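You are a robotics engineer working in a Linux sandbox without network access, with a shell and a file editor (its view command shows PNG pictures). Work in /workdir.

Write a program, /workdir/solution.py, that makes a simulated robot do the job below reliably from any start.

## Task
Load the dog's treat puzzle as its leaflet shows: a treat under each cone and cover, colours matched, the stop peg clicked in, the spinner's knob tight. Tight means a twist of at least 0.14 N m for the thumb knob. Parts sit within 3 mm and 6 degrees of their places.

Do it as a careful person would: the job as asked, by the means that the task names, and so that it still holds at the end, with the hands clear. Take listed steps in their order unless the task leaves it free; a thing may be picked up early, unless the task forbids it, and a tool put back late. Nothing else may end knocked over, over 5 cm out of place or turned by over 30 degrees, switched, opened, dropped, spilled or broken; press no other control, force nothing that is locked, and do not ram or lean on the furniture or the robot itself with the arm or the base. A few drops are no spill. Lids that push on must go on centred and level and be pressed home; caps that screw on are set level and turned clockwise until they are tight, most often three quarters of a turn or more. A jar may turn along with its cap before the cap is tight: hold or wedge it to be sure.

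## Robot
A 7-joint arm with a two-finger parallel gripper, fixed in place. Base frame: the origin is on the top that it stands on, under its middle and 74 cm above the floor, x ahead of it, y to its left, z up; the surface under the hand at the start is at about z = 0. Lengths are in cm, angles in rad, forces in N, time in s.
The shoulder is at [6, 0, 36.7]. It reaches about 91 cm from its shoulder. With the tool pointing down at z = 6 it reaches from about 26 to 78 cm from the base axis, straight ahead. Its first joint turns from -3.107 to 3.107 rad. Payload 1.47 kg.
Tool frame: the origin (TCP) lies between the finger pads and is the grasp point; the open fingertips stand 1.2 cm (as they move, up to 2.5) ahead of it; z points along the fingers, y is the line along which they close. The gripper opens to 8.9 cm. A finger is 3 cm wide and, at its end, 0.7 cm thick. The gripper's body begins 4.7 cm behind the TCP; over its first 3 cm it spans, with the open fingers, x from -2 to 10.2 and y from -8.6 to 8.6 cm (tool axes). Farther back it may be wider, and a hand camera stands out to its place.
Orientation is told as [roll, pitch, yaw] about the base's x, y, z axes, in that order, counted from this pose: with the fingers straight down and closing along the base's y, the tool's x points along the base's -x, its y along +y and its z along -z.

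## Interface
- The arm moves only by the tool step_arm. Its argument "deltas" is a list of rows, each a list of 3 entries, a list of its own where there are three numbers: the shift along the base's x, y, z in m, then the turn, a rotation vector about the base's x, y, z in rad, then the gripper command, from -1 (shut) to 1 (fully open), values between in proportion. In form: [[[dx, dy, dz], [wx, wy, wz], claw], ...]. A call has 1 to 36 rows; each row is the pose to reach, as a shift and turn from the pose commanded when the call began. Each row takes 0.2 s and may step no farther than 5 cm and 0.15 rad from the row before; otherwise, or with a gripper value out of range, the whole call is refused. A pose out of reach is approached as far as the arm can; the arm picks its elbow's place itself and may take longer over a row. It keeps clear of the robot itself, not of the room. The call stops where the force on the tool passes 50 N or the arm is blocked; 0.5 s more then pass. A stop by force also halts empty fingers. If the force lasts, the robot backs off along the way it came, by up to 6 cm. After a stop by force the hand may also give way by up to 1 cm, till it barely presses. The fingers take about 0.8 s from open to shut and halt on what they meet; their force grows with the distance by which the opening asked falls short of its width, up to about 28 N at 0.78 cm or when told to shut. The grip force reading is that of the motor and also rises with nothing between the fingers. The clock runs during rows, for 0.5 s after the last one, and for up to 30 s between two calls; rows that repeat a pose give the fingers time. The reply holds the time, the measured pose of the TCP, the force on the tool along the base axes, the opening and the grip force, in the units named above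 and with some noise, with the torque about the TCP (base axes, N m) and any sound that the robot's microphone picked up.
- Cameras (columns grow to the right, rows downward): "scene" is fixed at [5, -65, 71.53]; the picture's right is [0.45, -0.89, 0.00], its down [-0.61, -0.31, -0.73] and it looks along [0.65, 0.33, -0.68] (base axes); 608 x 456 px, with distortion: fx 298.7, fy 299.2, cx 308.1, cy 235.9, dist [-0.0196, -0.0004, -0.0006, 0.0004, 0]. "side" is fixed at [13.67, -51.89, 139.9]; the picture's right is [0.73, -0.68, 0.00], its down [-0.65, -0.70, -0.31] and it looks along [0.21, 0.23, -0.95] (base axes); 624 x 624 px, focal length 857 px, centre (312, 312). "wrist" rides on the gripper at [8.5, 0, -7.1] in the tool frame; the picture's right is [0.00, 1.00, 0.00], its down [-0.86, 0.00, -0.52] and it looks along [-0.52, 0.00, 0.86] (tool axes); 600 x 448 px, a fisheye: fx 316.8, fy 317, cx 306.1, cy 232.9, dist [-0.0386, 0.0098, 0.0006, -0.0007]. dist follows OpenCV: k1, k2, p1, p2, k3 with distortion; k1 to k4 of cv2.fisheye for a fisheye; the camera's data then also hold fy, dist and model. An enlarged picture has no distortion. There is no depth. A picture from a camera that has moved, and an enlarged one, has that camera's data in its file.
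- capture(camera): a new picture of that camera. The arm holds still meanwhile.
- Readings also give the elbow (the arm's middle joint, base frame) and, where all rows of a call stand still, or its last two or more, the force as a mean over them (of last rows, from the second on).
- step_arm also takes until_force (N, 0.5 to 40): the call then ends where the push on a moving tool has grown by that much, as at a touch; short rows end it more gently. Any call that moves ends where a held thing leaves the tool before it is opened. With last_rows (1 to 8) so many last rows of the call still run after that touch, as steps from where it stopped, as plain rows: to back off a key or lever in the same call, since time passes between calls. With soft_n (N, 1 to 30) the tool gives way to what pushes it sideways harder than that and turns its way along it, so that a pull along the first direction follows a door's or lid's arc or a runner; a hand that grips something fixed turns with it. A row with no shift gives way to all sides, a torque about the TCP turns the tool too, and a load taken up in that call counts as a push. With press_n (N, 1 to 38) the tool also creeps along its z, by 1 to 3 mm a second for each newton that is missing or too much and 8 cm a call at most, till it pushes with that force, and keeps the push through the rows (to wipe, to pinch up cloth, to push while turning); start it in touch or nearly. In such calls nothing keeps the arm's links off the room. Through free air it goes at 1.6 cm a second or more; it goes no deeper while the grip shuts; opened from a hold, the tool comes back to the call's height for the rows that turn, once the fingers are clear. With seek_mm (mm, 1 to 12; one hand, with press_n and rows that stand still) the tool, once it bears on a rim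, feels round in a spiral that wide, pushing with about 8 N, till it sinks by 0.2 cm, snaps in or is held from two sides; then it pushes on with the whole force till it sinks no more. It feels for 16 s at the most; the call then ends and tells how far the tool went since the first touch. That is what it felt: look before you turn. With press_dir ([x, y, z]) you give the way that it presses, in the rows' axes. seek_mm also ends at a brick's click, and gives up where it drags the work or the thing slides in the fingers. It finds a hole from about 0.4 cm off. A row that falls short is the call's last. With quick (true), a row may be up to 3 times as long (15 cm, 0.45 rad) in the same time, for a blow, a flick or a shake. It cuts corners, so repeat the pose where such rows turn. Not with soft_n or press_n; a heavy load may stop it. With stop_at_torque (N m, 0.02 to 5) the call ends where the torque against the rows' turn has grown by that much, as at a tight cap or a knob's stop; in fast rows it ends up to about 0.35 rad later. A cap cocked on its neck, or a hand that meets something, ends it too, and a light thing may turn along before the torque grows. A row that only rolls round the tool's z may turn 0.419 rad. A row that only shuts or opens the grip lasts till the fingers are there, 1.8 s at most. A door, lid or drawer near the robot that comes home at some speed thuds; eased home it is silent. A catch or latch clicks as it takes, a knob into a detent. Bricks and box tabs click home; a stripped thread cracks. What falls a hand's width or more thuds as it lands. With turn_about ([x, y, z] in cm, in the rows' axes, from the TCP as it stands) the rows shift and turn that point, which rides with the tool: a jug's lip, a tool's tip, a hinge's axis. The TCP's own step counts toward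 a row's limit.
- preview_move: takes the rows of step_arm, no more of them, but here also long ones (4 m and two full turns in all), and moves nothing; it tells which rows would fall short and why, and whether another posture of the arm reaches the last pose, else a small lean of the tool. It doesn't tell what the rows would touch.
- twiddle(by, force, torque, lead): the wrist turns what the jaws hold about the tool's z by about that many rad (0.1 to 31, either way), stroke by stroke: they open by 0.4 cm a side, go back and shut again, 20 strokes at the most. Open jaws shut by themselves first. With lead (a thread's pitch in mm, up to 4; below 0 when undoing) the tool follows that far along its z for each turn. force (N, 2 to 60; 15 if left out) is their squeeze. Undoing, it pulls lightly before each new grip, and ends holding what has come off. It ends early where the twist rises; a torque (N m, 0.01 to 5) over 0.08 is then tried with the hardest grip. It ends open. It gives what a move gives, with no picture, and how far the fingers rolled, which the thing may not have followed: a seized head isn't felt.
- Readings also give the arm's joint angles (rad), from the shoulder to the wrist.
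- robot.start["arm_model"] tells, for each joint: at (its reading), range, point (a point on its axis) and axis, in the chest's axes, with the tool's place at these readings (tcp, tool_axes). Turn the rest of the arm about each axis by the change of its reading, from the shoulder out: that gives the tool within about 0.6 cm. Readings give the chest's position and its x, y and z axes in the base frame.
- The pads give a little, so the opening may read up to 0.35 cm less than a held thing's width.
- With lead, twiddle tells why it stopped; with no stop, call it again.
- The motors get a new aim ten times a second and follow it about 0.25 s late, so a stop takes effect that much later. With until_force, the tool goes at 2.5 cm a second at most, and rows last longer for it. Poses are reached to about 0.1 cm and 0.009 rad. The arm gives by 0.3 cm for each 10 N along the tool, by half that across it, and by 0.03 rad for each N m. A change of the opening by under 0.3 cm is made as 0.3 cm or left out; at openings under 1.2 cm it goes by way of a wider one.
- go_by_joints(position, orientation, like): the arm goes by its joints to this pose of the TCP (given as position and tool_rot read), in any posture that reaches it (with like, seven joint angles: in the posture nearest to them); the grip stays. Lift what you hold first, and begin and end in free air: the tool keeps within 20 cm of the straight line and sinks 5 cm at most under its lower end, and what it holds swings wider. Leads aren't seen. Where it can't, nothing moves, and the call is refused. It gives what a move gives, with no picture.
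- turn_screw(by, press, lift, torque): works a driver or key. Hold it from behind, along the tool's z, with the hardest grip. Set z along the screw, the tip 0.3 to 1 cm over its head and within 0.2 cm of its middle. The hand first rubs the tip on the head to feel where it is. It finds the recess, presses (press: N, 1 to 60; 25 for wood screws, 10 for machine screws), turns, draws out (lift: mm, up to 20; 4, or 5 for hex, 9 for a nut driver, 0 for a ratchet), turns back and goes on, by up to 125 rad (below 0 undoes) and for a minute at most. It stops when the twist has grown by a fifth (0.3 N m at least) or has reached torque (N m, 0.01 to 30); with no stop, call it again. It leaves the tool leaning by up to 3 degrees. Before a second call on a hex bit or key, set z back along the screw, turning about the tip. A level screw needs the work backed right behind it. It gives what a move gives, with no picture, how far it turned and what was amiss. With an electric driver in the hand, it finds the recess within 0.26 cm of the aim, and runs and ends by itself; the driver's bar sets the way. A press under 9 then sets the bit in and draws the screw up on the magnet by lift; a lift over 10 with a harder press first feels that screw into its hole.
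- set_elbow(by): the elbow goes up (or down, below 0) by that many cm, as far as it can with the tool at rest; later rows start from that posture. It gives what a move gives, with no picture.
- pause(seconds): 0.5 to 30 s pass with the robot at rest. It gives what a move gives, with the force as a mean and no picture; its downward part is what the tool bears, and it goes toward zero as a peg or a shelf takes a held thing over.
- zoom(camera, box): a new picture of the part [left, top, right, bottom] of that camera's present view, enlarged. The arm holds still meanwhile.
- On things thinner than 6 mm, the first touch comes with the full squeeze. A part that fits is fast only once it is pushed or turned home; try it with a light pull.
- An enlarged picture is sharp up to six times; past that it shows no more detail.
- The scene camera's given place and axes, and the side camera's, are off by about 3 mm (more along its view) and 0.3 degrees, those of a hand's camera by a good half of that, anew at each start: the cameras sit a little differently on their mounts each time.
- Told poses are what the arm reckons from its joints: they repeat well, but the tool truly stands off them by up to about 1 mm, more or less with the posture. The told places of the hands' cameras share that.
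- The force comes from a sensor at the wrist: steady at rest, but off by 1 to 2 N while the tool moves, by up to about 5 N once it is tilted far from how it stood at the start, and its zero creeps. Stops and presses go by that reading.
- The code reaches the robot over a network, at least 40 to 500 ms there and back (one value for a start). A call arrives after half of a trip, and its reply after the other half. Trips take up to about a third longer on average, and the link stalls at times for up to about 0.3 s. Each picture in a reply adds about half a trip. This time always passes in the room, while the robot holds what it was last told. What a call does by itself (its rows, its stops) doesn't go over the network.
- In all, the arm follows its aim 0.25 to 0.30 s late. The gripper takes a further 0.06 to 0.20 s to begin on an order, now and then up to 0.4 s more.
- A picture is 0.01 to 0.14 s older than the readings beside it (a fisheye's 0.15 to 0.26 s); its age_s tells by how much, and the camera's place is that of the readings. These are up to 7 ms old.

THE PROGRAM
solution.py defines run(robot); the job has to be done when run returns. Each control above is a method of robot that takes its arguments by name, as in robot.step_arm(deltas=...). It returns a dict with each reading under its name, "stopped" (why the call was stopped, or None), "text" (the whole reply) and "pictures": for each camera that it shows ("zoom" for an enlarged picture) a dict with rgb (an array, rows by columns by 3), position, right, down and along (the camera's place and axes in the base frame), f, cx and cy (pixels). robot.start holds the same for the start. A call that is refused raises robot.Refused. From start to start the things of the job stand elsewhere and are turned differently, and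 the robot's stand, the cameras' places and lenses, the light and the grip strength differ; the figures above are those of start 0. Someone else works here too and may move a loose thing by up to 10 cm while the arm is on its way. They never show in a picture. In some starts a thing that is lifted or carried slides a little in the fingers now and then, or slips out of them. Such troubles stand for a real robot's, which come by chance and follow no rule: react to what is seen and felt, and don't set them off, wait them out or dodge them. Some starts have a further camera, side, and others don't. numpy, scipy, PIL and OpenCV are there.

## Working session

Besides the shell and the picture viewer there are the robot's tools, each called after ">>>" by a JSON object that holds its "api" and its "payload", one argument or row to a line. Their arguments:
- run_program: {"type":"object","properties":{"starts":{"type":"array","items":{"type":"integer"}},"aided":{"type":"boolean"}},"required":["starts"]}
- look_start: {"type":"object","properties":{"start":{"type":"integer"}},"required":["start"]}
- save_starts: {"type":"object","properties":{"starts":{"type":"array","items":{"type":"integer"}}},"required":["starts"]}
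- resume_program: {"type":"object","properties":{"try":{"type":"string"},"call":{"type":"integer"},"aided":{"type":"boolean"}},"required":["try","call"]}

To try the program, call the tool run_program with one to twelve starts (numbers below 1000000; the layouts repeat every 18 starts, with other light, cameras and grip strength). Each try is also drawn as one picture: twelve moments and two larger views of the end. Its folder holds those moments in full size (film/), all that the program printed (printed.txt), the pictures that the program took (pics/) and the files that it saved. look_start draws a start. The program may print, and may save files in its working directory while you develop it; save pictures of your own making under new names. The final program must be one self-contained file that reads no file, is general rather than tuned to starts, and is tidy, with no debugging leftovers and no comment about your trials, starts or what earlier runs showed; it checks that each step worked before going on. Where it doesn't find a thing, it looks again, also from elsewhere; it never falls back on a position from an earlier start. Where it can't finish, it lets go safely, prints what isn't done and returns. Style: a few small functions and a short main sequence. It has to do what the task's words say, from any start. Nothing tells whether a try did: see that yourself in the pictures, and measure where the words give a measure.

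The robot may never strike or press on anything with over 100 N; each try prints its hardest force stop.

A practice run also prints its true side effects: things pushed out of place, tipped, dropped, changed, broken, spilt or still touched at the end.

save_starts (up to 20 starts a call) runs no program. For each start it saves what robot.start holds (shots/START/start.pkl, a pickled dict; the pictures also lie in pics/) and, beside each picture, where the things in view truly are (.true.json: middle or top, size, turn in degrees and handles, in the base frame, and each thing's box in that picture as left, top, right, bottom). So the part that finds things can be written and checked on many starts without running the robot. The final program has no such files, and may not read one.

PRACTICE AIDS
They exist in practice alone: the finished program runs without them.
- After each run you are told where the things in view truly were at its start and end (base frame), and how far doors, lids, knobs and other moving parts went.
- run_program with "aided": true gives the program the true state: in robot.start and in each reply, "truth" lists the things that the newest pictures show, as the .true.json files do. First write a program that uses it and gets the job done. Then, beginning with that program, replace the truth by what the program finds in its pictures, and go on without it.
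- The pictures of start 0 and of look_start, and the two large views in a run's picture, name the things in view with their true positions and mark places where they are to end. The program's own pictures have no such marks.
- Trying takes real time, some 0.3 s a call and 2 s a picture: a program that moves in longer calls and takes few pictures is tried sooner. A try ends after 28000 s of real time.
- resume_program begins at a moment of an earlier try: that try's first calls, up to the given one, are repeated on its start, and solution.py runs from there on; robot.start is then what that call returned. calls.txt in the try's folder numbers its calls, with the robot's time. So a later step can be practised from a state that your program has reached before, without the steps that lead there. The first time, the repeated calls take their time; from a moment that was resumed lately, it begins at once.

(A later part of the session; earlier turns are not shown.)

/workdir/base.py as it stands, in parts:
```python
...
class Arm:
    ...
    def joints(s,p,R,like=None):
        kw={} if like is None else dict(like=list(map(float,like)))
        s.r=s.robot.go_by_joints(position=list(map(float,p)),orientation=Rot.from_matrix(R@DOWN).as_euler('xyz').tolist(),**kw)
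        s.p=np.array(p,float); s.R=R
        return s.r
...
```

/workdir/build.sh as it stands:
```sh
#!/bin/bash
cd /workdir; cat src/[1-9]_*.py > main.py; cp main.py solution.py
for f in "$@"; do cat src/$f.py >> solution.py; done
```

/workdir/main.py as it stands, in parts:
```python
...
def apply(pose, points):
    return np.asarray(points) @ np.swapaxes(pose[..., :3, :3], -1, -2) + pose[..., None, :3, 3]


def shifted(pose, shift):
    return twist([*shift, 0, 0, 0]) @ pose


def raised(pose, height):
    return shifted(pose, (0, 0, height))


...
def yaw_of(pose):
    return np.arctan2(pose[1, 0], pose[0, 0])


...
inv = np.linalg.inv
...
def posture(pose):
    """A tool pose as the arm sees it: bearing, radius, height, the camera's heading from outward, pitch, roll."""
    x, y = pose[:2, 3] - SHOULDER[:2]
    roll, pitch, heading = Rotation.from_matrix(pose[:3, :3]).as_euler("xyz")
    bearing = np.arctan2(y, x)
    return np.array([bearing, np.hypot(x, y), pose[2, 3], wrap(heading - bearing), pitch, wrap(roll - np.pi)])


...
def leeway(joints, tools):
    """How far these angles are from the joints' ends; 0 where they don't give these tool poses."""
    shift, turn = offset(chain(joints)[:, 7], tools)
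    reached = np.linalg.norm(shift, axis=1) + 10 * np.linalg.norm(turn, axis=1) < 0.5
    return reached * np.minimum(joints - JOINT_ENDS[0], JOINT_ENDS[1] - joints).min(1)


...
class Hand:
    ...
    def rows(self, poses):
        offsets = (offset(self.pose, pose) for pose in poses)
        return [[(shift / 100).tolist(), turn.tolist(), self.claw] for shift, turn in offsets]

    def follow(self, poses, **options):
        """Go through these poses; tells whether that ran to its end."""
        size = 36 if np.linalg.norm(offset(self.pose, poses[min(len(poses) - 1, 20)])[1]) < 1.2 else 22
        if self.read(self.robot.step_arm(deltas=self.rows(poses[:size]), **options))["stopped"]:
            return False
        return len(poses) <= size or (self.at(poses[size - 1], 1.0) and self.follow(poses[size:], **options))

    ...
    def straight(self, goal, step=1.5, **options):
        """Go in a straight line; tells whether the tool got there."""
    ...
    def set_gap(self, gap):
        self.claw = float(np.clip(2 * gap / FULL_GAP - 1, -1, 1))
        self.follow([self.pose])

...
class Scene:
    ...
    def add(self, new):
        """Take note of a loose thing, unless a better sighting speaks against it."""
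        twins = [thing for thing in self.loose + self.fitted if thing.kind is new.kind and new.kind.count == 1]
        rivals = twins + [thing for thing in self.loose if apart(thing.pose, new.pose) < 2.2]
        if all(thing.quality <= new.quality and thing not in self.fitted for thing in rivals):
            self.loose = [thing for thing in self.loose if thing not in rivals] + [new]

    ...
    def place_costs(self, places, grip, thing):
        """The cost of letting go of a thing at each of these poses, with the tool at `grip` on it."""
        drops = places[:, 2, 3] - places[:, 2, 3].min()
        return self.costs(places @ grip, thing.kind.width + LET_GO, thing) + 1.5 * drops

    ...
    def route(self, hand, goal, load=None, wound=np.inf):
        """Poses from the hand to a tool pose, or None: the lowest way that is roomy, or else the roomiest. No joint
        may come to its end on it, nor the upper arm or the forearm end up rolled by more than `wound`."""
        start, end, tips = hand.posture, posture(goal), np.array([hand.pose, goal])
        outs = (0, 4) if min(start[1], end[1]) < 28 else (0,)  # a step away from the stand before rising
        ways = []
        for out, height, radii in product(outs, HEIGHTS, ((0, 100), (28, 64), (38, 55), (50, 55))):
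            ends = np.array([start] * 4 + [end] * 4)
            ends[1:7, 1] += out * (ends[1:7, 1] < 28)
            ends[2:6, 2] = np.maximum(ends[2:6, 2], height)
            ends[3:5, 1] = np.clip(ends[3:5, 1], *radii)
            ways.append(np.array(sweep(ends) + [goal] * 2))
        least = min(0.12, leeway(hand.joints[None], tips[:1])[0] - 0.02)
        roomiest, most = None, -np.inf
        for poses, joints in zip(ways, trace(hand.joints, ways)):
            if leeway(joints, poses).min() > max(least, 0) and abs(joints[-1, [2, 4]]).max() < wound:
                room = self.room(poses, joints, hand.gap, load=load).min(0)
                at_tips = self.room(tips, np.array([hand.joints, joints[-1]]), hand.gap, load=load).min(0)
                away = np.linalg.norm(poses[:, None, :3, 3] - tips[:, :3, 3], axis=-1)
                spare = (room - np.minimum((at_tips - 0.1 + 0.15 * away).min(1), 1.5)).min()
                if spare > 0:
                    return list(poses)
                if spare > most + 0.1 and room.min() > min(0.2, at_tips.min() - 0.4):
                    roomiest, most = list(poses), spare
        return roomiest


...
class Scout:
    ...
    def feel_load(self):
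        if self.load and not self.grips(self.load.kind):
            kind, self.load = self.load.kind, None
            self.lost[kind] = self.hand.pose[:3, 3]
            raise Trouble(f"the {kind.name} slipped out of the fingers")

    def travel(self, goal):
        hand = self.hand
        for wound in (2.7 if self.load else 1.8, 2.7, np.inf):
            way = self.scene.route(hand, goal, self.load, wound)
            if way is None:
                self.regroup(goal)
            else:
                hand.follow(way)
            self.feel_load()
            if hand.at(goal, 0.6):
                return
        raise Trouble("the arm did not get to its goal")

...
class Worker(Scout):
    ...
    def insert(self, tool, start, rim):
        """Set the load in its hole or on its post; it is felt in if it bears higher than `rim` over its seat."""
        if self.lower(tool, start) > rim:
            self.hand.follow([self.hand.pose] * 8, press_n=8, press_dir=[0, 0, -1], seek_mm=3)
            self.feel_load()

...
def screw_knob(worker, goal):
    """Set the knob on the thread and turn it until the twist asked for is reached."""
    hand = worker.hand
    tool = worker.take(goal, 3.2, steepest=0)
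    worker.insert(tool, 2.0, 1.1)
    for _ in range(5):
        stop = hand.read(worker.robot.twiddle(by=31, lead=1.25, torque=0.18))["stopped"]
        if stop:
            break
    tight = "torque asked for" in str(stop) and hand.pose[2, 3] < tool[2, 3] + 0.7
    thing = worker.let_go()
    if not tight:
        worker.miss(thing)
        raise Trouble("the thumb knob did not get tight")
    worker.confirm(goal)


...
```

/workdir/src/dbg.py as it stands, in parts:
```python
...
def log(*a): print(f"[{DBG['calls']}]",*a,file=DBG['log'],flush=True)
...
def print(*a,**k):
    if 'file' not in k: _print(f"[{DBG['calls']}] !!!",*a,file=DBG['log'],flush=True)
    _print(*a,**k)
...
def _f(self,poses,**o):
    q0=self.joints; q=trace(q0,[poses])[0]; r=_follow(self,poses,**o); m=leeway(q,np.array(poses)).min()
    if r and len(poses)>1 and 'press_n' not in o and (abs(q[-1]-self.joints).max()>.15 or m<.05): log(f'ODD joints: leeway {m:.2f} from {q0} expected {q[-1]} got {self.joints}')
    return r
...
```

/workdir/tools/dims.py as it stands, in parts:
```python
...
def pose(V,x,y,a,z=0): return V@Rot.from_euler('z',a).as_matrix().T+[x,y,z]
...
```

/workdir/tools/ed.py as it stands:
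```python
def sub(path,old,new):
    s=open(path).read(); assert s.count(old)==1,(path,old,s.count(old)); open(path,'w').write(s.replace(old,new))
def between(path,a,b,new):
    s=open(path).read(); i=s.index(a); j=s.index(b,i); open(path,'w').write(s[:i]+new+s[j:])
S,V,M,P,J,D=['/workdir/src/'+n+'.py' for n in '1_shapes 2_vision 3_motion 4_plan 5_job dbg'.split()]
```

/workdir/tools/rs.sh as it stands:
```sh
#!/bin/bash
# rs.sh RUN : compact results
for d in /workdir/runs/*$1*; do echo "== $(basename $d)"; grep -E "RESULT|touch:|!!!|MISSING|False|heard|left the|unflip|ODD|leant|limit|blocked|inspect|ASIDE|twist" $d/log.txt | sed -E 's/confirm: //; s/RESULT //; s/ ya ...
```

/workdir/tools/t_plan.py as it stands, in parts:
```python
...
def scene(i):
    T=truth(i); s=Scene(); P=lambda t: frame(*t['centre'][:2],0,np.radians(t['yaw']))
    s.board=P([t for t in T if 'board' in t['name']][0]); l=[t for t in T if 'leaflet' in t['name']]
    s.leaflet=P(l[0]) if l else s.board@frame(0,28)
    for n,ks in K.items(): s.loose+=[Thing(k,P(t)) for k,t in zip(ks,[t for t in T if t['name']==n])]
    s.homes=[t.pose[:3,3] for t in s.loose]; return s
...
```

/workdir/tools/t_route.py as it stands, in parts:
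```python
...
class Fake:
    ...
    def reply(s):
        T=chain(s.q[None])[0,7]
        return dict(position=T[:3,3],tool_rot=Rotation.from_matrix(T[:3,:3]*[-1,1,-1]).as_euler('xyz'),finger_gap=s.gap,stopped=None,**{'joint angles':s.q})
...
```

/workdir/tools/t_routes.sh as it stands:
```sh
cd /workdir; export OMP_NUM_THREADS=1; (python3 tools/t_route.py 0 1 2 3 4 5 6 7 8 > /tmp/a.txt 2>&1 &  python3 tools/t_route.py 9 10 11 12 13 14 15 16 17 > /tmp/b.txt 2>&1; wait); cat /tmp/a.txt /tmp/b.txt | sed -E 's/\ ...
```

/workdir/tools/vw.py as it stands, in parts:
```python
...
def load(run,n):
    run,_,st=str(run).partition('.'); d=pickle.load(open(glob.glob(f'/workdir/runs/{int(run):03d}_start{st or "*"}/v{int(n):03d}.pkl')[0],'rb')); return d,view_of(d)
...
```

```bash
cd /workdir; awk '/grip: stop peg/{f=1} f' runs/033_start16/log.txt | cut -c1-200 | grep -v "check_board: True" | head -120
```

```text
[166] grip: stop peg True gap 2.68 f 23.9 r26 psi -0.2 lean -8 t=336.9
[169] regroup: unflip for [ 1.29 53.14  6.71 -0.    0.14  0.  ] LOADED q [ 1.06 -0.07 -0.24  2.03 -0.01  1.32  0.01]
[172]   > stopped in row 11: touch F [0.3, 0.4, -0.1] M [-0.05, 0.05, -0.01] gap 2.68
[172] lower: 0.02 (tool z 4.2)
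[174] put_aside: ASIDE [ 1.29 53.18  9.22  0.    0.15  0.01]
[177] measure: stop peg  (n81 s0.99 e0.028) err [ 0.06 -0.06  0.  ]
[180] grip: stop peg True gap 2.68 f 24.8 r53 psi 0.0 lean -8 t=366.0
[185]   > stopped in row 9: touch F [-0.1, 0.4, 0.3] M [-0.08, -0.02, 0.01] gap 2.68
[185] lower: 1.02 (tool z 5.7)
[186]   > the tool went since the first touch: [0.03, -0.23, -0.31] | stopped in row 8: it sank and bears again, or is held from two sides F [0.7, 0.5, 1.5] M [-0.06, -0.05, 0.02] gap 2.68
[187] push: 6 at [21.33 14.43  6.17] F [-1.0, -0.9, 12.6]
[188] push: 9 at [21.33 14.43  6.17] F [-0.5, -0.6, 8.9]
[189] push: 12 at [21.33 14.42  6.17] F [-1.0, 0.6, 12.1]
[190] push: 15 at [21.31 14.42  6.16] F [0.5, -1.2, 16.4]
[191] push: 18 at [21.34 14.43  6.11] F [-2.1, -0.3, 19.8]
[192] push: 21 at [21.32 14.42  6.1 ] F [-0.6, -0.2, 20.4]
[193] push: 24 at [21.3  14.39  6.05] F [-1.1, -1.0, 27.1]
[194] push: 27 at [21.3  14.39  6.05] F [-1.2, -0.8, 26.3]
[195] push: 30 at [21.28 14.39  5.93] F [1.1, -1.5, 29.2]
[196] push: 33 at [21.3  14.41  5.79] F [-1.4, 0.1, 30.3]
[197] push: 22 at [21.29 14.41  5.8 ] F [3.5, 3.9, 2.3]
[199] !!! Trying again: the stop peg has not clicked in.
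[202] measure: stop peg  (n56 s1.00 e0.028) err [-0.23 -0.08 -0.38] TILT 4
[208]   > stopped in row 12: touch F [-0.3, 0.6, 0.5] M [-0.09, -0.03, 0.03] gap 0.0
[208] touch: 0.46 F [-0.1  0.2  0.3] psi -0.3 lean -14
[209] push: 6 at [20.28 14.02  7.84] F [-2.5, -2.0, 12.8]
[210] push: 9 at [20.28 14.03  7.85] F [-1.0, -0.5, 4.7]
[211] push: 12 at [20.28 14.03  7.83] F [-4.3, -3.4, 21.2]
[212] push: 15 at [20.28 14.03  7.84] F [-1.7, -1.4, 9.0]
[213] push: 18 at [20.29 14.07  7.8 ] F [-5.3, -2.8, 24.0]
[214] push: 21 at [20.29 14.06  7.8 ] F [-3.9, 0.9, 15.2]
[215]   > heard: snap F [-0.2, 0.4, 15.9] M [-0.03, -0.13, 0.01] gap 0.0
[215] push: 24 at [20.5  14.16  7.44] F [-0.2, 0.4, 15.9]
[216] push: 8 at [20.15 13.92  7.44] F [1.8, 1.1, 2.6]
[220] measure: stop peg  (n45 s1.00 e0.041) err [-0.08 -0.17  0.02]
[220] confirm: seen [0.09 0.07] RESULT stop peg [-0.07 -0.01 -0.02] yaw 0 tilt 0 t=454.1
[223] measure: purple cone  (n115 s0.97 e0.027) err [ 0.02 -0.18 -0.  ]
[226] grip: purple cone True gap 2.76 f 23.3 r54 psi -0.1 lean -0 t=466.0
[231]   > stopped in row 14: touch F [0.0, 0.7, 0.3] M [-0.09, -0.02, 0.01] gap 2.76
[231] lower: -0.03 (tool z 8.4)
[235] measure: purple cone  (n99 s0.88 e0.064) err [-0.07 -0.32  0.02]
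[235] confirm: seen [ 0.03 -0.08] RESULT purple cone [-0.11  0.03 -0.02] yaw 0 tilt 0 t=481.1
[238] measure: blue cone  (n118 s0.99 e0.021) err [ 0.07 -0.1   0.  ]
[241] grip: blue cone True gap 2.76 f 27.7 r65 psi -0.1 lean -0 t=492.4
[246]   > stopped in row 14: touch F [0.0, 0.7, 0.4] M [-0.06, 0.07, 0.02] gap 2.76
[246] lower: -0.06 (tool z 8.3)
[250] measure: blue cone  (n130 s0.96 e0.044) err [-0.05 -0.16  0.02]
[250] confirm: seen [-0.07  0.07] RESULT blue cone [-0.03  0.04 -0.02] yaw -0 tilt 0 t=509.6
[253] measure: red cone  (n120 s1.00 e0.025) err [-0.03 -0.14  0.  ]
[256] grip: red cone True gap 2.76 f 22.2 r61 psi -0.1 lean -0 t=519.5
[261]   > stopped in row 14: touch F [0.3, 0.5, 0.2] M [-0.04, 0.06, 0.01] gap 2.76
[261] lower: -0.04 (tool z 8.4)
[265] measure: red cone  (n137 s1.00 e0.021) err [-0.05 -0.16  0.02]
[265] confirm: seen [0.   0.01] RESULT red cone [ 0.05  0.05 -0.02] yaw -0 tilt 0 t=534.0
[269] measure: spinner  (n148 s0.99 e0.032) err [-0.15 -0.14 -0.  ] yaw -0.4
[272] grip: spinner True gap 3.08 f 26.7 r31 psi -1.2 lean -0 t=547.7
[278]   > stopped in row 16: touch F [0.7, 1.5, -0.1] M [-0.11, 0.0, 0.01] gap 3.08
[278] lower: 1.37 (tool z 5.8)
[279]   > the tool went since the first touch: [-0.25, -0.48, -0.27] F [1.2, 0.2, 5.6] M [-0.07, 0.03, 0.0] gap 3.0
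[284] measure: spinner  (n148 s1.00 e0.031) err [ 0.05 -0.12  0.02] yaw 0.0
[284] confirm TROUBLE the spinner is not in its place (n148 s1.00 e0.031)
[284] !!! Trying again: the spinner is not in its place.
[288] measure: spinner  (n143 s0.94 e0.046) err [-0.09 -0.05  0.02] yaw 0.2
[291] grip: spinner True gap 3.08 f 26.8 r29 psi 1.5 lean -0 t=608.8
[293]   > stopped in row 3: touch F [-2.1, 2.3, 0.9] M [-0.12, -0.02, -0.01] gap 3.08
[293] lower: -0.00 (tool z 5.7)
[298] measure: spinner  (n136 s0.99 e0.029) err [ 0.03 -0.22  0.02] yaw -0.5
[298] confirm TROUBLE the spinner is not in its place (n136 s0.99 e0.029)
[298] !!! Trying again: the spinner is not in its place.
[302] measure: spinner  (n146 s0.97 e0.039) err [-0.08 -0.12  0.02] yaw -0.3
[305] grip: spinner True gap 3.08 f 27.5 r29 psi 1.4 lean -0 t=635.9
[307]   > stopped in row 3: touch F [-1.1, 0.7, 1.0] M [-0.09, 0.03, 0.01] gap 3.08
[307] lower: 0.00 (tool z 5.7)
[312] measure: spinner  (n131 s0.99 e0.029) err [-0.04 -0.16  0.02] yaw 0.1
[312] confirm: seen [0.03 0.08] RESULT spinner [ 0.03  0.03 -0.02] yaw 0 tilt 0 t=648.6
[315] measure: thumb knob  (n80 s0.99 e0.033) err [-0.08 -0.05  0.  ]
[318] grip: thumb knob True gap 3.29 f 26.7 r26 psi 0.0 lean -0 t=659.5
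[323]   > stopped in row 9: touch F [0.0, 0.1, 0.1] M [-0.04, -0.01, 0.02] gap 3.29
[323] lower: 0.96 (tool z 8.2)
[324]   > fingers rolled: 2.618 | strokes: 2 | stopped: the grip shut on nothing F [-0.1, 0.8, 0.3] M [-0.14, -0.02, 0.01] gap 0.0
[326] !!! Trying again: the thumb knob did not get tight.
[328] measure: thumb knob MISSING (n0 s0.00 e0.300) err [ 5.15 -1.75  1.7 ] TILT 180
[331] measure: thumb knob MISSING (n0 s0.00 e0.300) err [ 5.19 -1.63  1.7 ] TILT 180
[333] ODD joints: leeway 0.31 from [ 1.48 -1.35 -1.63  2.63 -1.    1.15 -1.26] expected [ 2.34 -0.33 -1.48  2.64 -0.94  1.07  2.74] got [ 2.37 -0.48 -1.51  2.63 -1.04  1.19  2.81]
[334] measure: thumb knob MISSING (n0 s0.00 e0.300) err [ 5.13 -1.72  1.7 ] TILT 180
[342] inspect: thumb knob at [31.89 13.24] (n183 s0.65 e0.120)(n161 s0.63 e0.122)(n193 s0.67 e0.116) known [26.91 14.83  4.12] q2.0 tilt 180 err [-0.09  0.03  0.02] TILT 180 truth [([27.0, 14.8, 4.1],
[345] measure: thumb knob  (n77 s0.93 e0.044) err [-0.09  0.05  0.02] TILT 180
[348] grip: thumb knob True gap 3.24 f 24.8 r25 psi -0.6 lean -15 t=748.1
[353]   > stopped in row 12: touch F [0.5, 1.0, 0.3] M [-0.06, -0.01, -0.11] gap 3.24
[353] lower: -0.17 (tool z 2.7)
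[355] put_aside: ASIDE [ 0.96 60.54  7.59 -1.22 -1.06 -0.  ]
[364] inspect: thumb knob at [42.08 49.32] (n220 s0.71 e0.098)(n201 s0.69 e0.112)(n201 s0.69 e0.112) known [40.95 49.68  1.44] q2.0 tilt 68 err [ 0.05 -0.12 -0.16] TILT 68 truth [([40.9, 49.8, 1.6], 6
[367] measure: thumb knob  (n82 s0.96 e0.033) err [ 0.08 -0.17 -0.16] TILT 68
[370] grip: thumb knob True gap 3.19 f 24.1 r61 psi -1.2 lean -8 t=798.5
[374]   > stopped in row 12: touch F [0.5, 1.0, 0.2] M [-0.06, -0.02, -0.09] gap 3.19
[374] lower: -0.05 (tool z 2.7)
[376] put_aside: ASIDE [ 0.96 60.63  7.67 -1.23 -1.05 -0.  ]
[379] measure: thumb knob  (n81 s1.00 e0.027) err [ 0.03 -0.1   0.  ]
[382] grip: thumb knob True gap 3.29 f 27.6 r61 psi 0.1 lean -0 t=822.7
[387]   > stopped in row 11: touch F [0.1, 0.7, -0.6] M [-0.18, -0.01, 0.01] gap 3.29
[387] lower: 0.71 (tool z 8.3)
[388]   > fingers rolled: 18.326 | strokes: 7 F [0.0, 0.4, 0.0] M [-0.07, 0.0, 0.01] gap 4.84
[389]   > fingers rolled: 15.882 | strokes: 6 F [0.0, 0.4, -0.1] M [-0.08, 0.0, 0.03] gap 4.84
[390]   > fingers rolled: 2.95 | strokes: 3 | stopped: the twist at the wrist rose to the torque asked for F [-0.1, 0.6, 0.1] M [-0.1, -0.02, 0.02] gap 4.88
[394] measure: thumb knob  (n66 s1.00 e0.032) err [-0.03 -0.12  0.  ]
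[394] confirm: seen [-0.01 -0.  ] RESULT thumb knob [ 0.03  0.06 -0.  ] yaw -0 tilt 0 t=993.5
[395] cpu 44
```

```bash
cd /workdir; for f in runs/02[0-9]*/log.txt runs/03*/log.txt; do awk -v f=$f '/grip: thumb knob True/{k=1} k&&/lower:|strokes|since the first/{gsub(/ F \[.*/,""); gsub(/stopped: the twist.*/,"TIGHT"); gsub(/\[[0-9]+\] +>?/,""); gsub(/fingers rolled/,"r"); printf "%s;",$0} END{if(k)print " <" substr(f,6,12)}' $f; done | cut -c1-330; awk '/^\[27[0-9]\]|^\[28[0-9]\]|^\[29[0-9]\]|^\[30/' runs/033_start16/log.txt | grep "check_board\|lower" | cut -c1-150; awk '$1>=166 && $1<=173' runs/033_start11/q.txt
```

```text
lower: -0.03 (tool z 3.6);lower: 0.97 (tool z 8.3); the tool went since the first touch: [-0.76, 0.15, -0.03]; r: 19.024 | strokes: 7; r: 15.708 | strokes: 6; r: 2.321 | strokes: 3 | TIGHT; <029_start12/
lower: 0.75 (tool z 8.3); r: 18.151 | strokes: 7; r: 15.882 | strokes: 6; r: 3.194 | strokes: 4 | TIGHT; <029_start14/
lower: 0.01 (tool z 3.4);lower: 0.73 (tool z 8.3); hardest press of base, trunk or arm so far: 147 N | r: 19.199 | strokes: 7; hardest press of base, trunk or arm so far: 147 N | r: 15.708 | strokes: 6; hardest press of base, trunk or arm so far: 147 N | r: 2.304 | strokes: 3 | TIGHT; <030_start11/
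lower: 1.08 (tool z 8.2); r: 19.024 | strokes: 7; r: 15.533 | strokes: 6; r: 6.318 | strokes: 5 | TIGHT; <030_start13/
lower: -0.01 (tool z 3.0);lower: 0.72 (tool z 8.2); r: 19.024 | strokes: 7; r: 15.708 | strokes: 6; r: 2.304 | strokes: 3 | TIGHT; <030_start15/
lower: -0.01 (tool z 3.5);lower: 1.05 (tool z 8.3); r: 19.199 | strokes: 7; r: 15.708 | strokes: 6; r: 6.842 | strokes: 5 | TIGHT; <033_start11/
lower: 0.74 (tool z 8.3); r: 18.5 | strokes: 7; r: 15.708 | strokes: 6; r: 3.176 | strokes: 4 | TIGHT; <033_start14/
lower: 0.96 (tool z 8.2); r: 2.618 | strokes: 2 | stopped: the grip shut on nothing;lower: -0.17 (tool z 2.7);lower: -0.05 (tool z 2.7);lower: 0.71 (tool z 8.3); r: 18.326 | strokes: 7; r: 15.882 | strokes: 6; r: 2.95 | strokes: 3 | TIGHT; <033_start16/
lower: -0.02 (tool z 3.6);lower: 0.74 (tool z 8.3); r: 18.85 | strokes: 7; r: 15.708 | strokes: 6; r: 2.286 | strokes: 3 | TIGHT; <033_start17/
[276] check_board: True (n132 s0.91 e0.047) err [-0.15 -0.18] -0.3
[278] lower: 1.37 (tool z 5.8)
[284] check_board: True (n99 s1.00 e0.014) err [-0.03 -0.11] -0.2
[293] lower: -0.00 (tool z 5.7)
[298] check_board: True (n92 s0.95 e0.022) err [-0.06 -0.14] -0.3
[307] lower: 0.00 (tool z 5.7)
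166 356.5 -0.11 43.58 5.69 0.62 0.14 -0.0 2.26 -0.71 -2.365 2.187 -0.911 0.75 0.056 22.82 -14.6 56.49
167 358.2 -0.11 43.55 5.69 0.62 0.13 -0.0 2.258 -0.709 -2.365 2.19 -0.913 0.747 0.056 22.71 -14.61 56.51
168 359.7 -0.11 43.54 5.68 0.62 0.13 -0.0 2.257 -0.709 -2.363 2.19 -0.915 0.747 0.056 22.71 -14.61 56.51
169 361.5 -0.11 43.24 10.71 0.62 0.14 -0.0 2.145 -0.593 -2.22 2.227 -0.787 0.827 -0.026 19.81 -13.71 59.2
170 366.9 -0.04 43.66 23.97 -1.34 -0.42 0.0 1.651 0.831 -1.602 2.34 0.564 0.846 1.058 9.52 21.9 56.59
171 369.4 -0.03 43.75 12.66 -1.67 -0.52 0.0 1.408 1.072 -1.246 2.21 0.7 0.857 1.422 15.21 25.42 49.32
173 371.0 -0.03 43.75 12.67 -1.67 -0.52 0.0 1.408 1.07 -1.246 2.21 0.7 0.857 1.422 15.21 25.42 49.32
```

```bash
cd /workdir; python3 - <<'E'
import pickle,glob,numpy as np,sys
from main import *
np.set_printoptions(precision=2,suppress=True)
for f in sorted(glob.glob('runs/033_start16/v*.pkl')):
    n=int(f[-7:-4])
    if 268<n<316:
        d=pickle.load(open(f,'rb')); T={t['name']:t for t in d['truth']}
        b=T.get('puzzle board'); s=T.get('bone spinner')
        print(n,'board',b and (b['centre'],b['yaw']),'est',d['board'][:2,3],round(np.degrees(yaw_of(d['board'])),1),'bone',s and (s['centre'],s['yaw']),'tool yaw',round(np.degrees(yaw_of(d['tool'])),1))
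E
awk '$1>=274 && $1<=296 {print $1,$2,$3,$4,$5,$6,$7,$8}' runs/033_start16/q.txt
```

```text
269 board ([26.2, 21.0, 2.8], -77.0) est [26.07 20.85] -77.6 bone ([35.5, -9.5, 0.8], -89.0) tool yaw -89.0
276 board ([26.2, 21.0, 2.8], -77.0) est [26.07 20.85] -77.6 bone ([32.3, 13.6, 8.2], 108.0) tool yaw 102.3
284 board ([26.1, 20.6, 2.8], -78.0) est [26.05 20.82] -77.3 bone ([32.1, 13.2, 3.5], 115.0) tool yaw -64.4
288 board ([26.1, 20.6, 2.8], -78.0) est [26.07 20.49] -78.2 bone ([32.1, 13.2, 3.5], 115.0) tool yaw 114.7
298 board ([26.1, 20.6, 2.8], -78.0) est [26.07 20.49] -78.2 bone ([32.2, 13.2, 3.5], 106.0) tool yaw -65.4
302 board ([26.1, 20.6, 2.8], -78.0) est [26.04 20.46] -78.3 bone ([32.2, 13.2, 3.5], 106.0) tool yaw 105.1
312 board ([26.1, 20.6, 2.8], -78.0) est [26.04 20.46] -78.3 bone ([32.3, 13.2, 3.5], 102.0) tool yaw -65.3
315 board ([26.1, 20.6, 2.8], -78.0) est [26.04 20.46] -78.3 bone ([32.3, 13.2, 3.5], 102.0) tool yaw -25.7
274 555.9 0.25 29.92 10.25 0.59 -0.0 0.0
275 558.6 0.48 29.56 10.25 1.31 0.0 -0.0
277 560.1 0.47 29.62 9.07 1.32 0.01 0.01
278 564.0 0.48 29.66 7.13 1.32 -0.0 0.0
279 583.5 0.47 29.22 5.38 1.29 0.0 -0.0
280 585.2 0.47 29.21 5.37 1.29 0.0 -0.0
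281 587.0 0.47 29.1 10.19 1.28 0.0 -0.0
282 592.2 0.58 29.81 12.91 -1.35 -0.46 -0.0
283 593.9 0.59 29.87 13.03 -1.71 -0.53 0.0
285 595.8 0.59 29.87 13.03 -1.71 -0.53 0.0
286 600.9 0.49 29.37 12.87 0.94 -0.09 0.0
287 603.0 0.46 29.29 12.81 1.54 -0.0 -0.0
289 604.6 0.47 29.12 10.31 1.54 0.0 0.01
290 607.5 0.47 29.07 5.7 1.54 0.0 0.0
291 608.8 0.47 29.13 5.72 1.54 -0.0 -0.0
292 610.3 0.47 29.27 5.72 1.31 -0.0 0.0
293 611.5 0.47 29.27 5.72 1.31 -0.0 0.0
294 612.5 0.47 29.32 5.81 1.31 0.0 -0.0
295 614.2 0.46 29.23 10.77 1.31 0.0 -0.0
296 619.5 0.57 29.62 12.88 -1.35 -0.46 0.0
```

```bash
cd /workdir; cat > /tmp/e.py <<'E'
from ed import *
sub(P,'''            if leeway(joints, poses).min() > max(least, 0) and abs(joints[-1, [2, 4]]).max() < wound:
''','''            steady = abs(np.diff(joints, axis=0)).max() < 0.35 and abs(joints[-1, [2, 4]]).max() < wound
            if steady and leeway(joints, poses).min() > max(least, 0):
''')
sub(P,'''No joint
        may come to its end on it, nor the upper arm''','''No joint
        may spin or come to its end on it, nor the upper arm''')
sub(J,"(2.7 if self.load else 1.8, 2.7, np.inf)","(2.7 if self.load else 1.45, 2.7, np.inf)")
sub(J,"worker.insert(tool, 2.0, 1.1)","worker.insert(tool, 2.0, 0.86)")
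sub(D,"q0=self.joints; q=trace","q0=self.joints; t0=self.reply['time']; q=trace")
sub(D,"ODD joints: leeway {m:.2f} from","ODD joints: leeway {m:.2f} step {abs(np.diff(q,axis=0)).max():.2f} rows {len(poses)} took {self.reply[\"time\"]-t0:.1f} r {self.posture[1]:.0f} from")
E
PYTHONPATH=tools python3 /tmp/e.py; ./build.sh; bash tools/t_routes.sh
```

```text
0 12s max 0.4 rows 1153 low 36 [1.7  1.83 1.19 2.51] R ['brown app'] HITS [] FAILS []
1 11s max 0.6 rows 1121 low 37 [2.9  1.3  1.   2.45] R ['brown BRING'] HITS [] FAILS []
2 12s max 0.4 rows 1182 low 35 [2.79 1.97 1.46 2.58] R ['brown app', 'brown app'] HITS [] FAILS []
3 12s max 0.4 rows 1146 low 34 [2.24 2.71 1.62 2.48] R ['close', 'brown look'] HITS [] FAILS []
4 12s max 0.5 rows 1061 low 36 [2.16 1.93 1.39 2.48] R ['brown app', 'purple app'] HITS [] FAILS []
5 12s max 0.3 rows 1070 low 36 [1.86 2.47 1.24 2.59] R ['green look'] HITS [] FAILS []
6 13s max 0.5 rows 1152 low 37 [2.36 2.57 1.06 2.38] R ['brown look'] HITS [] FAILS []
7 14s max 1.0 rows 1179 low 36 [1.94 1.49 1.53 2.55] R [] HITS [] FAILS []
8 12s max 0.3 rows 1117 low 36 [2.07 1.92 1.09 2.45] R ['brown app'] HITS [] FAILS []
9 11s max 0.6 rows 1032 low 37 [1.89 2.09 1.38 2.62] R ['orange look'] HITS [] FAILS []
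10 12s max 0.5 rows 1068 low 36 [2.1  2.13 1.11 2.46] R ['brown look', 'yellow app'] HITS [] FAILS []
11 12s max 0.5 rows 1072 low 38 [1.87 2.28 0.95 2.56] R ['blue BRING'] HITS [] FAILS []
12 12s max 0.3 rows 1152 low 37 [2.34 2.52 1.25 2.59] R ['blue look'] HITS [] FAILS []
13 13s max 1.2 rows 1126 low 38 [3.34 2.72 1.23 2.57] R ['brown BRING', 'purple look'] HITS ['brown app+'] FAILS []
14 14s max 1.6 rows 1134 low 53 [2.25 1.4  1.04 2.74] R ['blue look'] HITS [] FAILS []
15 13s max 0.4 rows 1128 low 32 [1.59 1.92 1.4  2.56] R ['brown app'] HITS [] FAILS []
16 13s max 0.4 rows 1092 low 48 [3.02 2.34 1.36 2.73] R [] HITS [] FAILS []
17 13s max 0.5 rows 1063 low 36 [1.75 1.07 1.38 2.52] R [] HITS [] FAILS []
```

```bash
cd /workdir; cat > /tmp/e.py <<'E'
from ed import *
sub(P,"abs(np.diff(joints, axis=0)).max() < 0.35 and abs(joints[-1, [2, 4]]).max() < wound","max(4 * abs(np.diff(joints, axis=0)).max(), *abs(joints[-1, [2, 4]])) < wound")
sub(P,'''No joint
        may spin or come to its end on it, nor the upper arm or the forearm end up rolled by more than `wound`."""''','''No joint
        may come to its end on it. `wound` bounds the arm's roll at the goal, and every joint's turn in four rows."""''')
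E
PYTHONPATH=tools python3 /tmp/e.py; ./build.sh; bash tools/t_routes.sh | grep "BRING\|HITS \['\|FAILS \['"
cat > src/x_drop.py <<'E'

# fault injection: every part is dropped once, over its goal or on the way
_seed=None
def _rng(w):
    global _seed
    if _seed is None: _seed=np.random.default_rng(int(abs(w.robot.start['position'][0]*100+w.robot.start['joint angles'][0]*1000))+SALT)
    return _seed
DROPPED=set(); SALT=0; SHARE=0.6
_bring=Worker.bring
def _drop(w,why):
    h=w.hand; k=w.load.kind; log(f'INJECT {why} {k.name} at {apply(inv(w.scene.board),(h.pose@w.load.pose)[:3,3])[0]}')
    h.set_gap(k.width+0.7); h.set_gap(k.width-k.squeeze); w.feel_load()
def _b(self,places,hover):
    step=len(self.scene.fitted); rng=_rng(self); h=self.hand
    first=step not in DROPPED; DROPPED.add(step); mode=rng.random() if first and rng.random()<(SHARE if step>4 else SHARE/2) else None
    if mode is not None and mode<.4:
        costs=self.scene.place_costs(self.scene.board@places,inv(self.load.pose),self.load)
        way=self.scene.route(h,raised(self.scene.board@places[costs.argmin()]@inv(self.load.pose),hover),self.load)
        if way: h.follow(way[:max(2,int(len(way)*rng.uniform(.45,.95)))]); _drop(self,'way')
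    tool=_bring(self,places,hover)
    if mode is not None and tool is not None:
        h.straight(shifted(h.pose,[*rng.normal(0,.35,2),-rng.uniform(0,1.2)])); _drop(self,'goal')
    return tool
Worker.bring=_b
E
./build.sh dbg x_drop; sed -i 's/unflip|ODD/INJECT|TROUBLE|unflip|ODD/' tools/rs.sh; python3 -c "import solution"
```

```text
1 13s max 0.8 rows 1121 low 37 [2.9  1.3  1.   2.45] R ['brown BRING'] HITS [] FAILS []
13 14s max 1.5 rows 1124 low 37 [3.34 2.72 1.69 2.61] R ['yellow look', 'purple BRING'] HITS ['brown app+'] FAILS []
```

>>> {"api": "run_program", "payload": {
  "starts": [0,1,2,3,4,5],
  "aided": true
}}

```text
start 0: the program ran to its end; ended at 2710 s after 1172 calls; force stops 0; side effects: none; picture: runs/034_start0/film.png
truly, at the start (base frame, cm): puzzle board middle [48.7, -16.6, 2.8], turned -46.0 degrees; liver treat middle [30.3, -19.6, 0.8], turned -22.0 degrees; liver treat middle [28.5, -3.8, 0.8], turned -25.0 degrees; liver treat middle [22.3, 5.9, 0.8], turned 1.0 degrees; liver treat middle [36.8, 0.7, 0.8], turned 63.0 degrees; liver treat middle [32.2, 5.4, 0.8], turned 131.0 degrees; wooden cone middle [37.1, 11.0, 2.6], turned -55.0 degrees; wooden cone middle [32.3, 17.6, 2.6], turned -78.0 degrees; wooden cone middle [40.8, 4.8, 2.6], turned -50.0 degrees; sliding cover middle [54.6, -43.7, 1.7], turned -18.0 degrees; sliding cover middle [63.3, -33.7, 1.7], turned -31.0 degrees; bone spinner middle [83.3, -23.4, 0.8], turned -54.0 degrees; stop peg middle [72.2, -33.1, 1.6], turned -61.0 degrees; thumb knob middle [78.1, -31.0, 1.4], turned -77.0 degrees; puzzle leaflet middle [62.8, 9.8, 13.3], turned -53.0 degrees
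truly, at the end (base frame, cm): puzzle board middle [48.7, -16.6, 2.8], turned -46.0 degrees; liver treat middle [45.6, -3.7, 1.7], turned -1.0 degrees; liver treat middle [51.7, -9.9, 1.7], turned -32.0 degrees; liver treat middle [41.8, -18.4, 1.7], turned 57.0 degrees; liver treat middle [36.2, -12.5, 1.7], turned 82.0 degrees; liver treat middle [44.6, -10.6, 1.7], turned 108.0 degrees; wooden cone middle [37.1, 11.0, 2.6], turned -55.0 degrees; wooden cone middle [51.9, -10.5, 5.6], turned -135.0 degrees; wooden cone middle [44.7, -10.8, 5.3], turned -72.0 degrees; sliding cover middle [36.1, -12.7, 4.4], turned -46.0 degrees; sliding cover middle [41.8, -18.4, 4.4], turned -45.0 degrees; bone spinner middle [83.3, -23.4, 0.8], turned -54.0 degrees; stop peg middle [47.8, -24.7, 3.1], turned -75.0 degrees; thumb knob middle [78.1, -31.0, 1.4], turned -77.0 degrees; puzzle leaflet middle [62.8, 9.8, 13.3], turned -53.0 degrees
Trying again: the treat slipped out of the fingers.
Trying again: the treat slipped out of the fingers.
Trying again: the treat slipped out of the fingers.
Trying again: the stop peg slipped out of the fingers.
Trying again: there is no way to grip the stop peg.
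Trying again: there is no way to grip the stop peg.
Trying again: there is no way to grip the stop peg.
Trying again: the stop peg has not clicked in.
Trying again: the purple cone slipped out of the fingers.
Trying again: the blue cone slipped out of the fingers.
Trying again: no blue cone was found.
Trying again: the blue cone could not be picked up.
Trying again: no blue cone was found.
Trying again: no blue cone was found.
Stopped: no blue cone was found. Not in place: blue cone, red cone, spinner, thumb knob.

start 1: the program ran to its end; ended at 1373 s after 587 calls; force stops 0; side effects: none; picture: runs/034_start1/film.png
truly, at the start (base frame, cm): puzzle board middle [21.6, -42.6, 2.8], turned -97.0 degrees; liver treat middle [3.1, -30.0, 0.8], turned -83.0 degrees; liver treat middle [7.5, -19.2, 0.8], turned -70.0 degrees; liver treat middle [20.7, -4.5, 0.8], turned -6.0 degrees; liver treat middle [14.1, -20.3, 0.8], turned 31.0 degrees; liver treat middle [22.5, -18.7, 0.8], turned 35.0 degrees; wooden cone middle [39.1, -15.5, 2.6], turned -104.0 degrees; wooden cone middle [26.5, -7.8, 2.6], turned -106.0 degrees; wooden cone middle [31.3, -19.4, 2.6], turned -64.0 degrees; sliding cover middle [5.7, -77.4, 1.7], turned -103.0 degrees; sliding cover middle [2.8, -62.1, 1.7], turned -98.0 degrees; bone spinner middle [31.2, -68.0, 0.8], turned -74.0 degrees; stop peg middle [24.1, -68.1, 1.6], turned -75.0 degrees; thumb knob middle [15.8, -75.8, 1.4], turned -108.0 degrees
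truly, at the end (base frame, cm): puzzle board middle [21.6, -42.5, 2.8], turned -97.0 degrees; liver treat middle [23.5, -35.6, 1.7], turned -56.0 degrees; liver treat middle [28.7, -40.8, 1.7], turned -54.0 degrees; liver treat middle [15.9, -38.2, 1.7], turned 4.0 degrees; liver treat middle [29.9, -31.8, 1.7], turned 51.0 degrees; liver treat middle [16.8, -30.4, 1.7], turned 84.0 degrees; wooden cone middle [29.9, -32.4, 5.5], turned -143.0 degrees; wooden cone middle [28.6, -40.8, 5.3], turned -167.0 degrees; wooden cone middle [23.6, -35.8, 5.3], turned -90.0 degrees; sliding cover middle [16.8, -30.3, 4.4], turned -96.0 degrees; sliding cover middle [15.9, -38.4, 4.4], turned -97.0 degrees; bone spinner middle [25.1, -51.5, 3.5], turned -97.0 degrees; stop peg middle [14.8, -47.0, 3.1], turned 7.0 degrees; thumb knob middle [25.1, -51.5, 5.8], turned -84.0 degrees; puzzle leaflet middle [50.2, -53.5, 13.3], turned -92.0 degrees
Trying again: the treat slipped out of the fingers.
Trying again: the yellow cover slipped out of the fingers.
Trying again: the stop peg slipped out of the fingers.
Trying again: the purple cone slipped out of the fingers.
Trying again: the blue cone slipped out of the fingers.
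Trying again: no blue cone was found.
Trying again: the red cone slipped out of the fingers.
Trying again: the spinner slipped out of the fingers.

start 2: the program ran to its end; ended at 887 s after 363 calls; force stops 0; side effects: none; picture: runs/034_start2/film.png
truly, at the start (base frame, cm): puzzle board middle [48.4, 21.4, 2.8], turned 11.0 degrees; liver treat middle [26.9, 17.3, 0.8], turned 11.0 degrees; liver treat middle [21.9, 18.3, 0.8], turned 57.0 degrees; liver treat middle [15.3, 22.4, 0.8], turned 95.0 degrees; liver treat middle [26.8, 26.6, 0.8], turned 109.0 degrees; liver treat middle [15.9, 28.0, 0.8], turned 149.0 degrees; wooden cone middle [16.8, 37.9, 2.6], turned 11.0 degrees; wooden cone middle [7.8, 33.8, 2.6], turned -14.0 degrees; wooden cone middle [24.7, 34.0, 2.6], turned -16.0 degrees; sliding cover middle [82.7, 10.5, 1.7], turned -23.0 degrees; sliding cover middle [71.0, 18.2, 1.7], turned 11.0 degrees; bone spinner middle [75.7, 34.5, 0.8], turned -1.0 degrees; stop peg middle [71.2, 25.2, 1.6], turned 1.0 degrees; thumb knob middle [76.4, 27.6, 1.4], turned 13.0 degrees; puzzle leaflet middle [53.9, 51.7, 13.3], turned -8.0 degrees
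truly, at the end (base frame, cm): puzzle board middle [48.3, 21.4, 2.8], turned 11.0 degrees; liver treat middle [41.1, 21.3, 1.7], turned 19.0 degrees; liver treat middle [36.0, 26.5, 1.7], turned 69.0 degrees; liver treat middle [44.5, 27.6, 1.7], turned 74.0 degrees; liver treat middle [38.2, 13.2, 1.7], turned 157.0 degrees; liver treat middle [46.0, 14.7, 1.7], turned 180.0 degrees; wooden cone middle [35.8, 26.0, 5.3], turned -141.0 degrees; wooden cone middle [44.5, 27.6, 5.3], turned -61.0 degrees; wooden cone middle [41.1, 21.3, 5.3], turned -57.0 degrees; sliding cover middle [38.2, 13.1, 4.4], turned 11.0 degrees; sliding cover middle [46.0, 14.7, 4.4], turned 11.0 degrees; bone spinner middle [55.8, 27.5, 3.5], turned 9.0 degrees; stop peg middle [54.5, 16.3, 3.1], turned 75.0 degrees; thumb knob middle [55.8, 27.4, 5.8], turned -95.0 degrees; puzzle leaflet middle [53.9, 51.7, 13.3], turned -8.0 degrees
Trying again: the red cone slipped out of the fingers.
Trying again: the spinner is not in its place.
Trying again: the thumb knob slipped out of the fingers.

start 3: the program ran to its end; ended at 1153 s after 475 calls; force stops 0; side effects: none; picture: runs/034_start3/film.png
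truly, at the start (base frame, cm): puzzle board middle [52.9, -16.3, 2.8], turned -42.0 degrees; liver treat middle [29.9, -19.1, 0.8], turned -34.0 degrees; liver treat middle [25.4, -4.3, 0.8], turned -26.0 degrees; liver treat middle [24.4, -16.1, 0.8], turned 13.0 degrees; liver treat middle [27.8, -11.0, 0.8], turned 40.0 degrees; liver treat middle [34.9, -5.6, 0.8], turned 90.0 degrees; wooden cone middle [32.9, 14.1, 2.6], turned -45.0 degrees; wooden cone middle [35.6, 21.1, 2.6], turned -30.0 degrees; wooden cone middle [43.2, 9.5, 2.6], turned -43.0 degrees; sliding cover middle [57.9, -45.8, 1.7], turned -81.0 degrees; sliding cover middle [64.5, -37.1, 1.7], turned -66.0 degrees; bone spinner middle [81.6, -27.1, 0.8], turned -28.0 degrees; stop peg middle [70.1, -27.2, 1.6], turned -15.0 degrees; thumb knob middle [70.6, -43.4, 1.4], turned -82.0 degrees; puzzle leaflet middle [80.8, -4.0, 13.3], turned -44.0 degrees
truly, at the end (base frame, cm): puzzle board middle [52.5, -16.7, 2.8], turned -44.0 degrees; liver treat middle [40.0, -13.1, 1.7], turned 57.0 degrees; liver treat middle [48.3, -11.0, 1.7], turned -26.0 degrees; liver treat middle [55.5, -10.1, 1.7], turned 42.0 degrees; liver treat middle [45.7, -18.6, 1.7], turned 119.0 degrees; liver treat middle [48.9, -3.9, 1.7], turned 111.0 degrees; wooden cone middle [49.0, -3.9, 5.3], turned -76.0 degrees; wooden cone middle [55.4, -10.0, 5.3], turned 1.0 degrees; wooden cone middle [48.4, -10.9, 5.3], turned -66.0 degrees; sliding cover middle [40.0, -13.2, 4.4], turned -44.0 degrees; sliding cover middle [45.8, -18.7, 4.4], turned -44.0 degrees; bone spinner middle [61.8, -19.3, 3.5], turned -44.0 degrees; stop peg middle [52.0, -24.8, 3.1], turned 52.0 degrees; thumb knob middle [61.8, -19.4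, 5.8], turned -63.0 degrees; puzzle leaflet middle [80.8, -4.0, 13.3], turned -44.0 degrees
Trying again: the treat slipped out of the fingers.
Trying again: the treat slipped out of the fingers.
Trying again: the green cover slipped out of the fingers.
Trying again: the blue cone slipped out of the fingers.
Trying again: the thumb knob slipped out of the fingers.
Trying again: there is no way to grip the thumb knob.

start 4: the program ran to its end; ended at 1383 s after 608 calls; force stops 0; side effects: none; picture: runs/034_start4/film.png
truly, at the start (base frame, cm): puzzle board middle [56.2, -12.6, 2.8], turned -53.0 degrees; liver treat middle [29.5, -13.3, 0.8], turned -58.0 degrees; liver treat middle [25.4, -6.2, 0.8], turned -9.0 degrees; liver treat middle [28.9, 12.0, 0.8], turned 15.0 degrees; liver treat middle [32.0, -6.0, 0.8], turned 58.0 degrees; liver treat middle [34.4, 1.0, 0.8], turned 103.0 degrees; wooden cone middle [37.3, 10.5, 2.6], turned -34.0 degrees; wooden cone middle [32.1, 19.3, 2.6], turned -41.0 degrees; wooden cone middle [43.2, 5.3, 2.6], turned -54.0 degrees; sliding cover middle [69.6, -44.1, 1.7], turned -9.0 degrees; sliding cover middle [58.7, -42.0, 1.7], turned -56.0 degrees; bone spinner middle [80.4, -29.5, 0.8], turned -50.0 degrees; stop peg middle [69.9, -30.3, 1.6], turned -32.0 degrees; thumb knob middle [64.5, -37.1, 1.4], turned -40.0 degrees; puzzle leaflet middle [76.8, 4.0, 13.3], turned -50.0 degrees
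truly, at the end (base frame, cm): puzzle board middle [55.6, -12.6, 2.8], turned -54.0 degrees; liver treat middle [52.9, -6.7, 1.7], turned -38.0 degrees; liver treat middle [43.7, -6.8, 1.7], turned 44.0 degrees; liver treat middle [59.6, -6.6, 1.7], turned -20.0 degrees; liver treat middle [53.9, 1.2, 1.7], turned 95.0 degrees; liver treat middle [48.5, -13.4, 1.7], turned 127.0 degrees; wooden cone middle [54.3, 0.7, 5.3], turned -103.0 degrees; wooden cone middle [59.6, -6.7, 5.3], turned -91.0 degrees; wooden cone middle [52.5, -6.3, 5.3], turned -134.0 degrees; sliding cover middle [43.8, -6.9, 4.4], turned -54.0 degrees; sliding cover middle [48.5, -13.4, 4.4], turned -54.0 degrees; bone spinner middle [64.3, -16.8, 3.5], turned 126.0 degrees; stop peg middle [53.6, -20.5, 3.1], turned 103.0 degrees; thumb knob middle [64.2, -16.8, 5.8], turned -2.0 degrees; puzzle leaflet middle [76.8, 4.0, 13.3], turned -50.0 degrees
Trying again: the treat slipped out of the fingers.
Trying again: the treat slipped out of the fingers.
Trying again: the treat slipped out of the fingers.
Trying again: the green cover slipped out of the fingers.
Trying again: the stop peg slipped out of the fingers.
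Trying again: the stop peg has not clicked in.
Trying again: there is no way to grip the stop peg.
Trying again: there is no way to grip the stop peg.
Trying again: the purple cone slipped out of the fingers.
Trying again: the blue cone slipped out of the fingers.
Trying again: the red cone slipped out of the fingers.
Trying again: the spinner slipped out of the fingers.
Trying again: the spinner is not in its place.

start 5: the program ran to its end; ended at 974 s after 373 calls; force stops 0; side effects: none; picture: runs/034_start5/film.png
truly, at the start (base frame, cm): puzzle board middle [44.3, 14.8, 2.8], turned -144.0 degrees; liver treat middle [54.6, 35.7, 0.8], turned -149.0 degrees; liver treat middle [49.4, 41.9, 0.8], turned -110.0 degrees; liver treat middle [59.5, 46.0, 0.8], turned -51.0 degrees; liver treat middle [59.3, 32.2, 0.8], turned 7.0 degrees; liver treat middle [64.8, 34.4, 0.8], turned 7.0 degrees; wooden cone middle [76.9, 28.5, 2.6], turned -136.0 degrees; wooden cone middle [79.0, 36.7, 2.6], turned -165.0 degrees; wooden cone middle [68.9, 24.6, 2.6], turned -152.0 degrees; sliding cover middle [18.9, -10.1, 1.7], turned -145.0 degrees; sliding cover middle [19.8, 6.5, 1.7], turned -137.0 degrees; bone spinner middle [38.0, -20.2, 0.8], turned -103.0 degrees; stop peg middle [24.9, -0.1, 1.6], turned -109.0 degrees; thumb knob middle [34.6, -10.9, 1.4], turned -149.0 degrees; puzzle leaflet middle [72.7, -4.8, 13.3], turned -119.0 degrees
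truly, at the end (base frame, cm): puzzle board middle [44.3, 14.8, 2.8], turned -144.0 degrees; liver treat middle [57.6, 16.2, 1.7], turned -147.0 degrees; liver treat middle [50.8, 18.0, 1.7], turned -97.0 degrees; liver treat middle [50.4, 10.8, 1.7], turned -66.0 degrees; liver treat middle [43.6, 22.0, 1.7], turned -87.0 degrees; liver treat middle [50.0, 26.6, 1.7], turned -74.0 degrees; wooden cone middle [76.9, 28.5, 2.6], turned -136.0 degrees; wooden cone middle [79.0, 36.7, 2.6], turned -165.0 degrees; wooden cone middle [68.9, 24.6, 2.6], turned -152.0 degrees; sliding cover middle [50.1, 26.6, 4.4], turned -145.0 degrees; sliding cover middle [43.7, 21.9, 4.4], turned -145.0 degrees; bone spinner middle [38.0, -20.2, 0.8], turned -103.0 degrees; stop peg middle [37.4, 15.0, 4.1], turned -146.0 degrees; thumb knob middle [34.6, -10.9, 1.4], turned -149.0 degrees; puzzle leaflet middle [72.7, -4.8, 13.3], turned -119.0 degrees
Trying again: the treat slipped out of the fingers.
Trying again: the treat slipped out of the fingers.
Trying again: the treat slipped out of the fingers.
Trying again: the yellow cover slipped out of the fingers.
Trying again: the stop peg slipped out of the fingers.
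Trying again: the stop peg has not clicked in.
Trying again: there is no way to grip the stop peg.
Trying again: there is no way to grip the stop peg.
Trying again: there is no way to grip the stop peg.
Stopped: there is no way to grip the stop peg. Not in place: stop peg, purple cone, blue cone, red cone, spinner, thumb knob.
```

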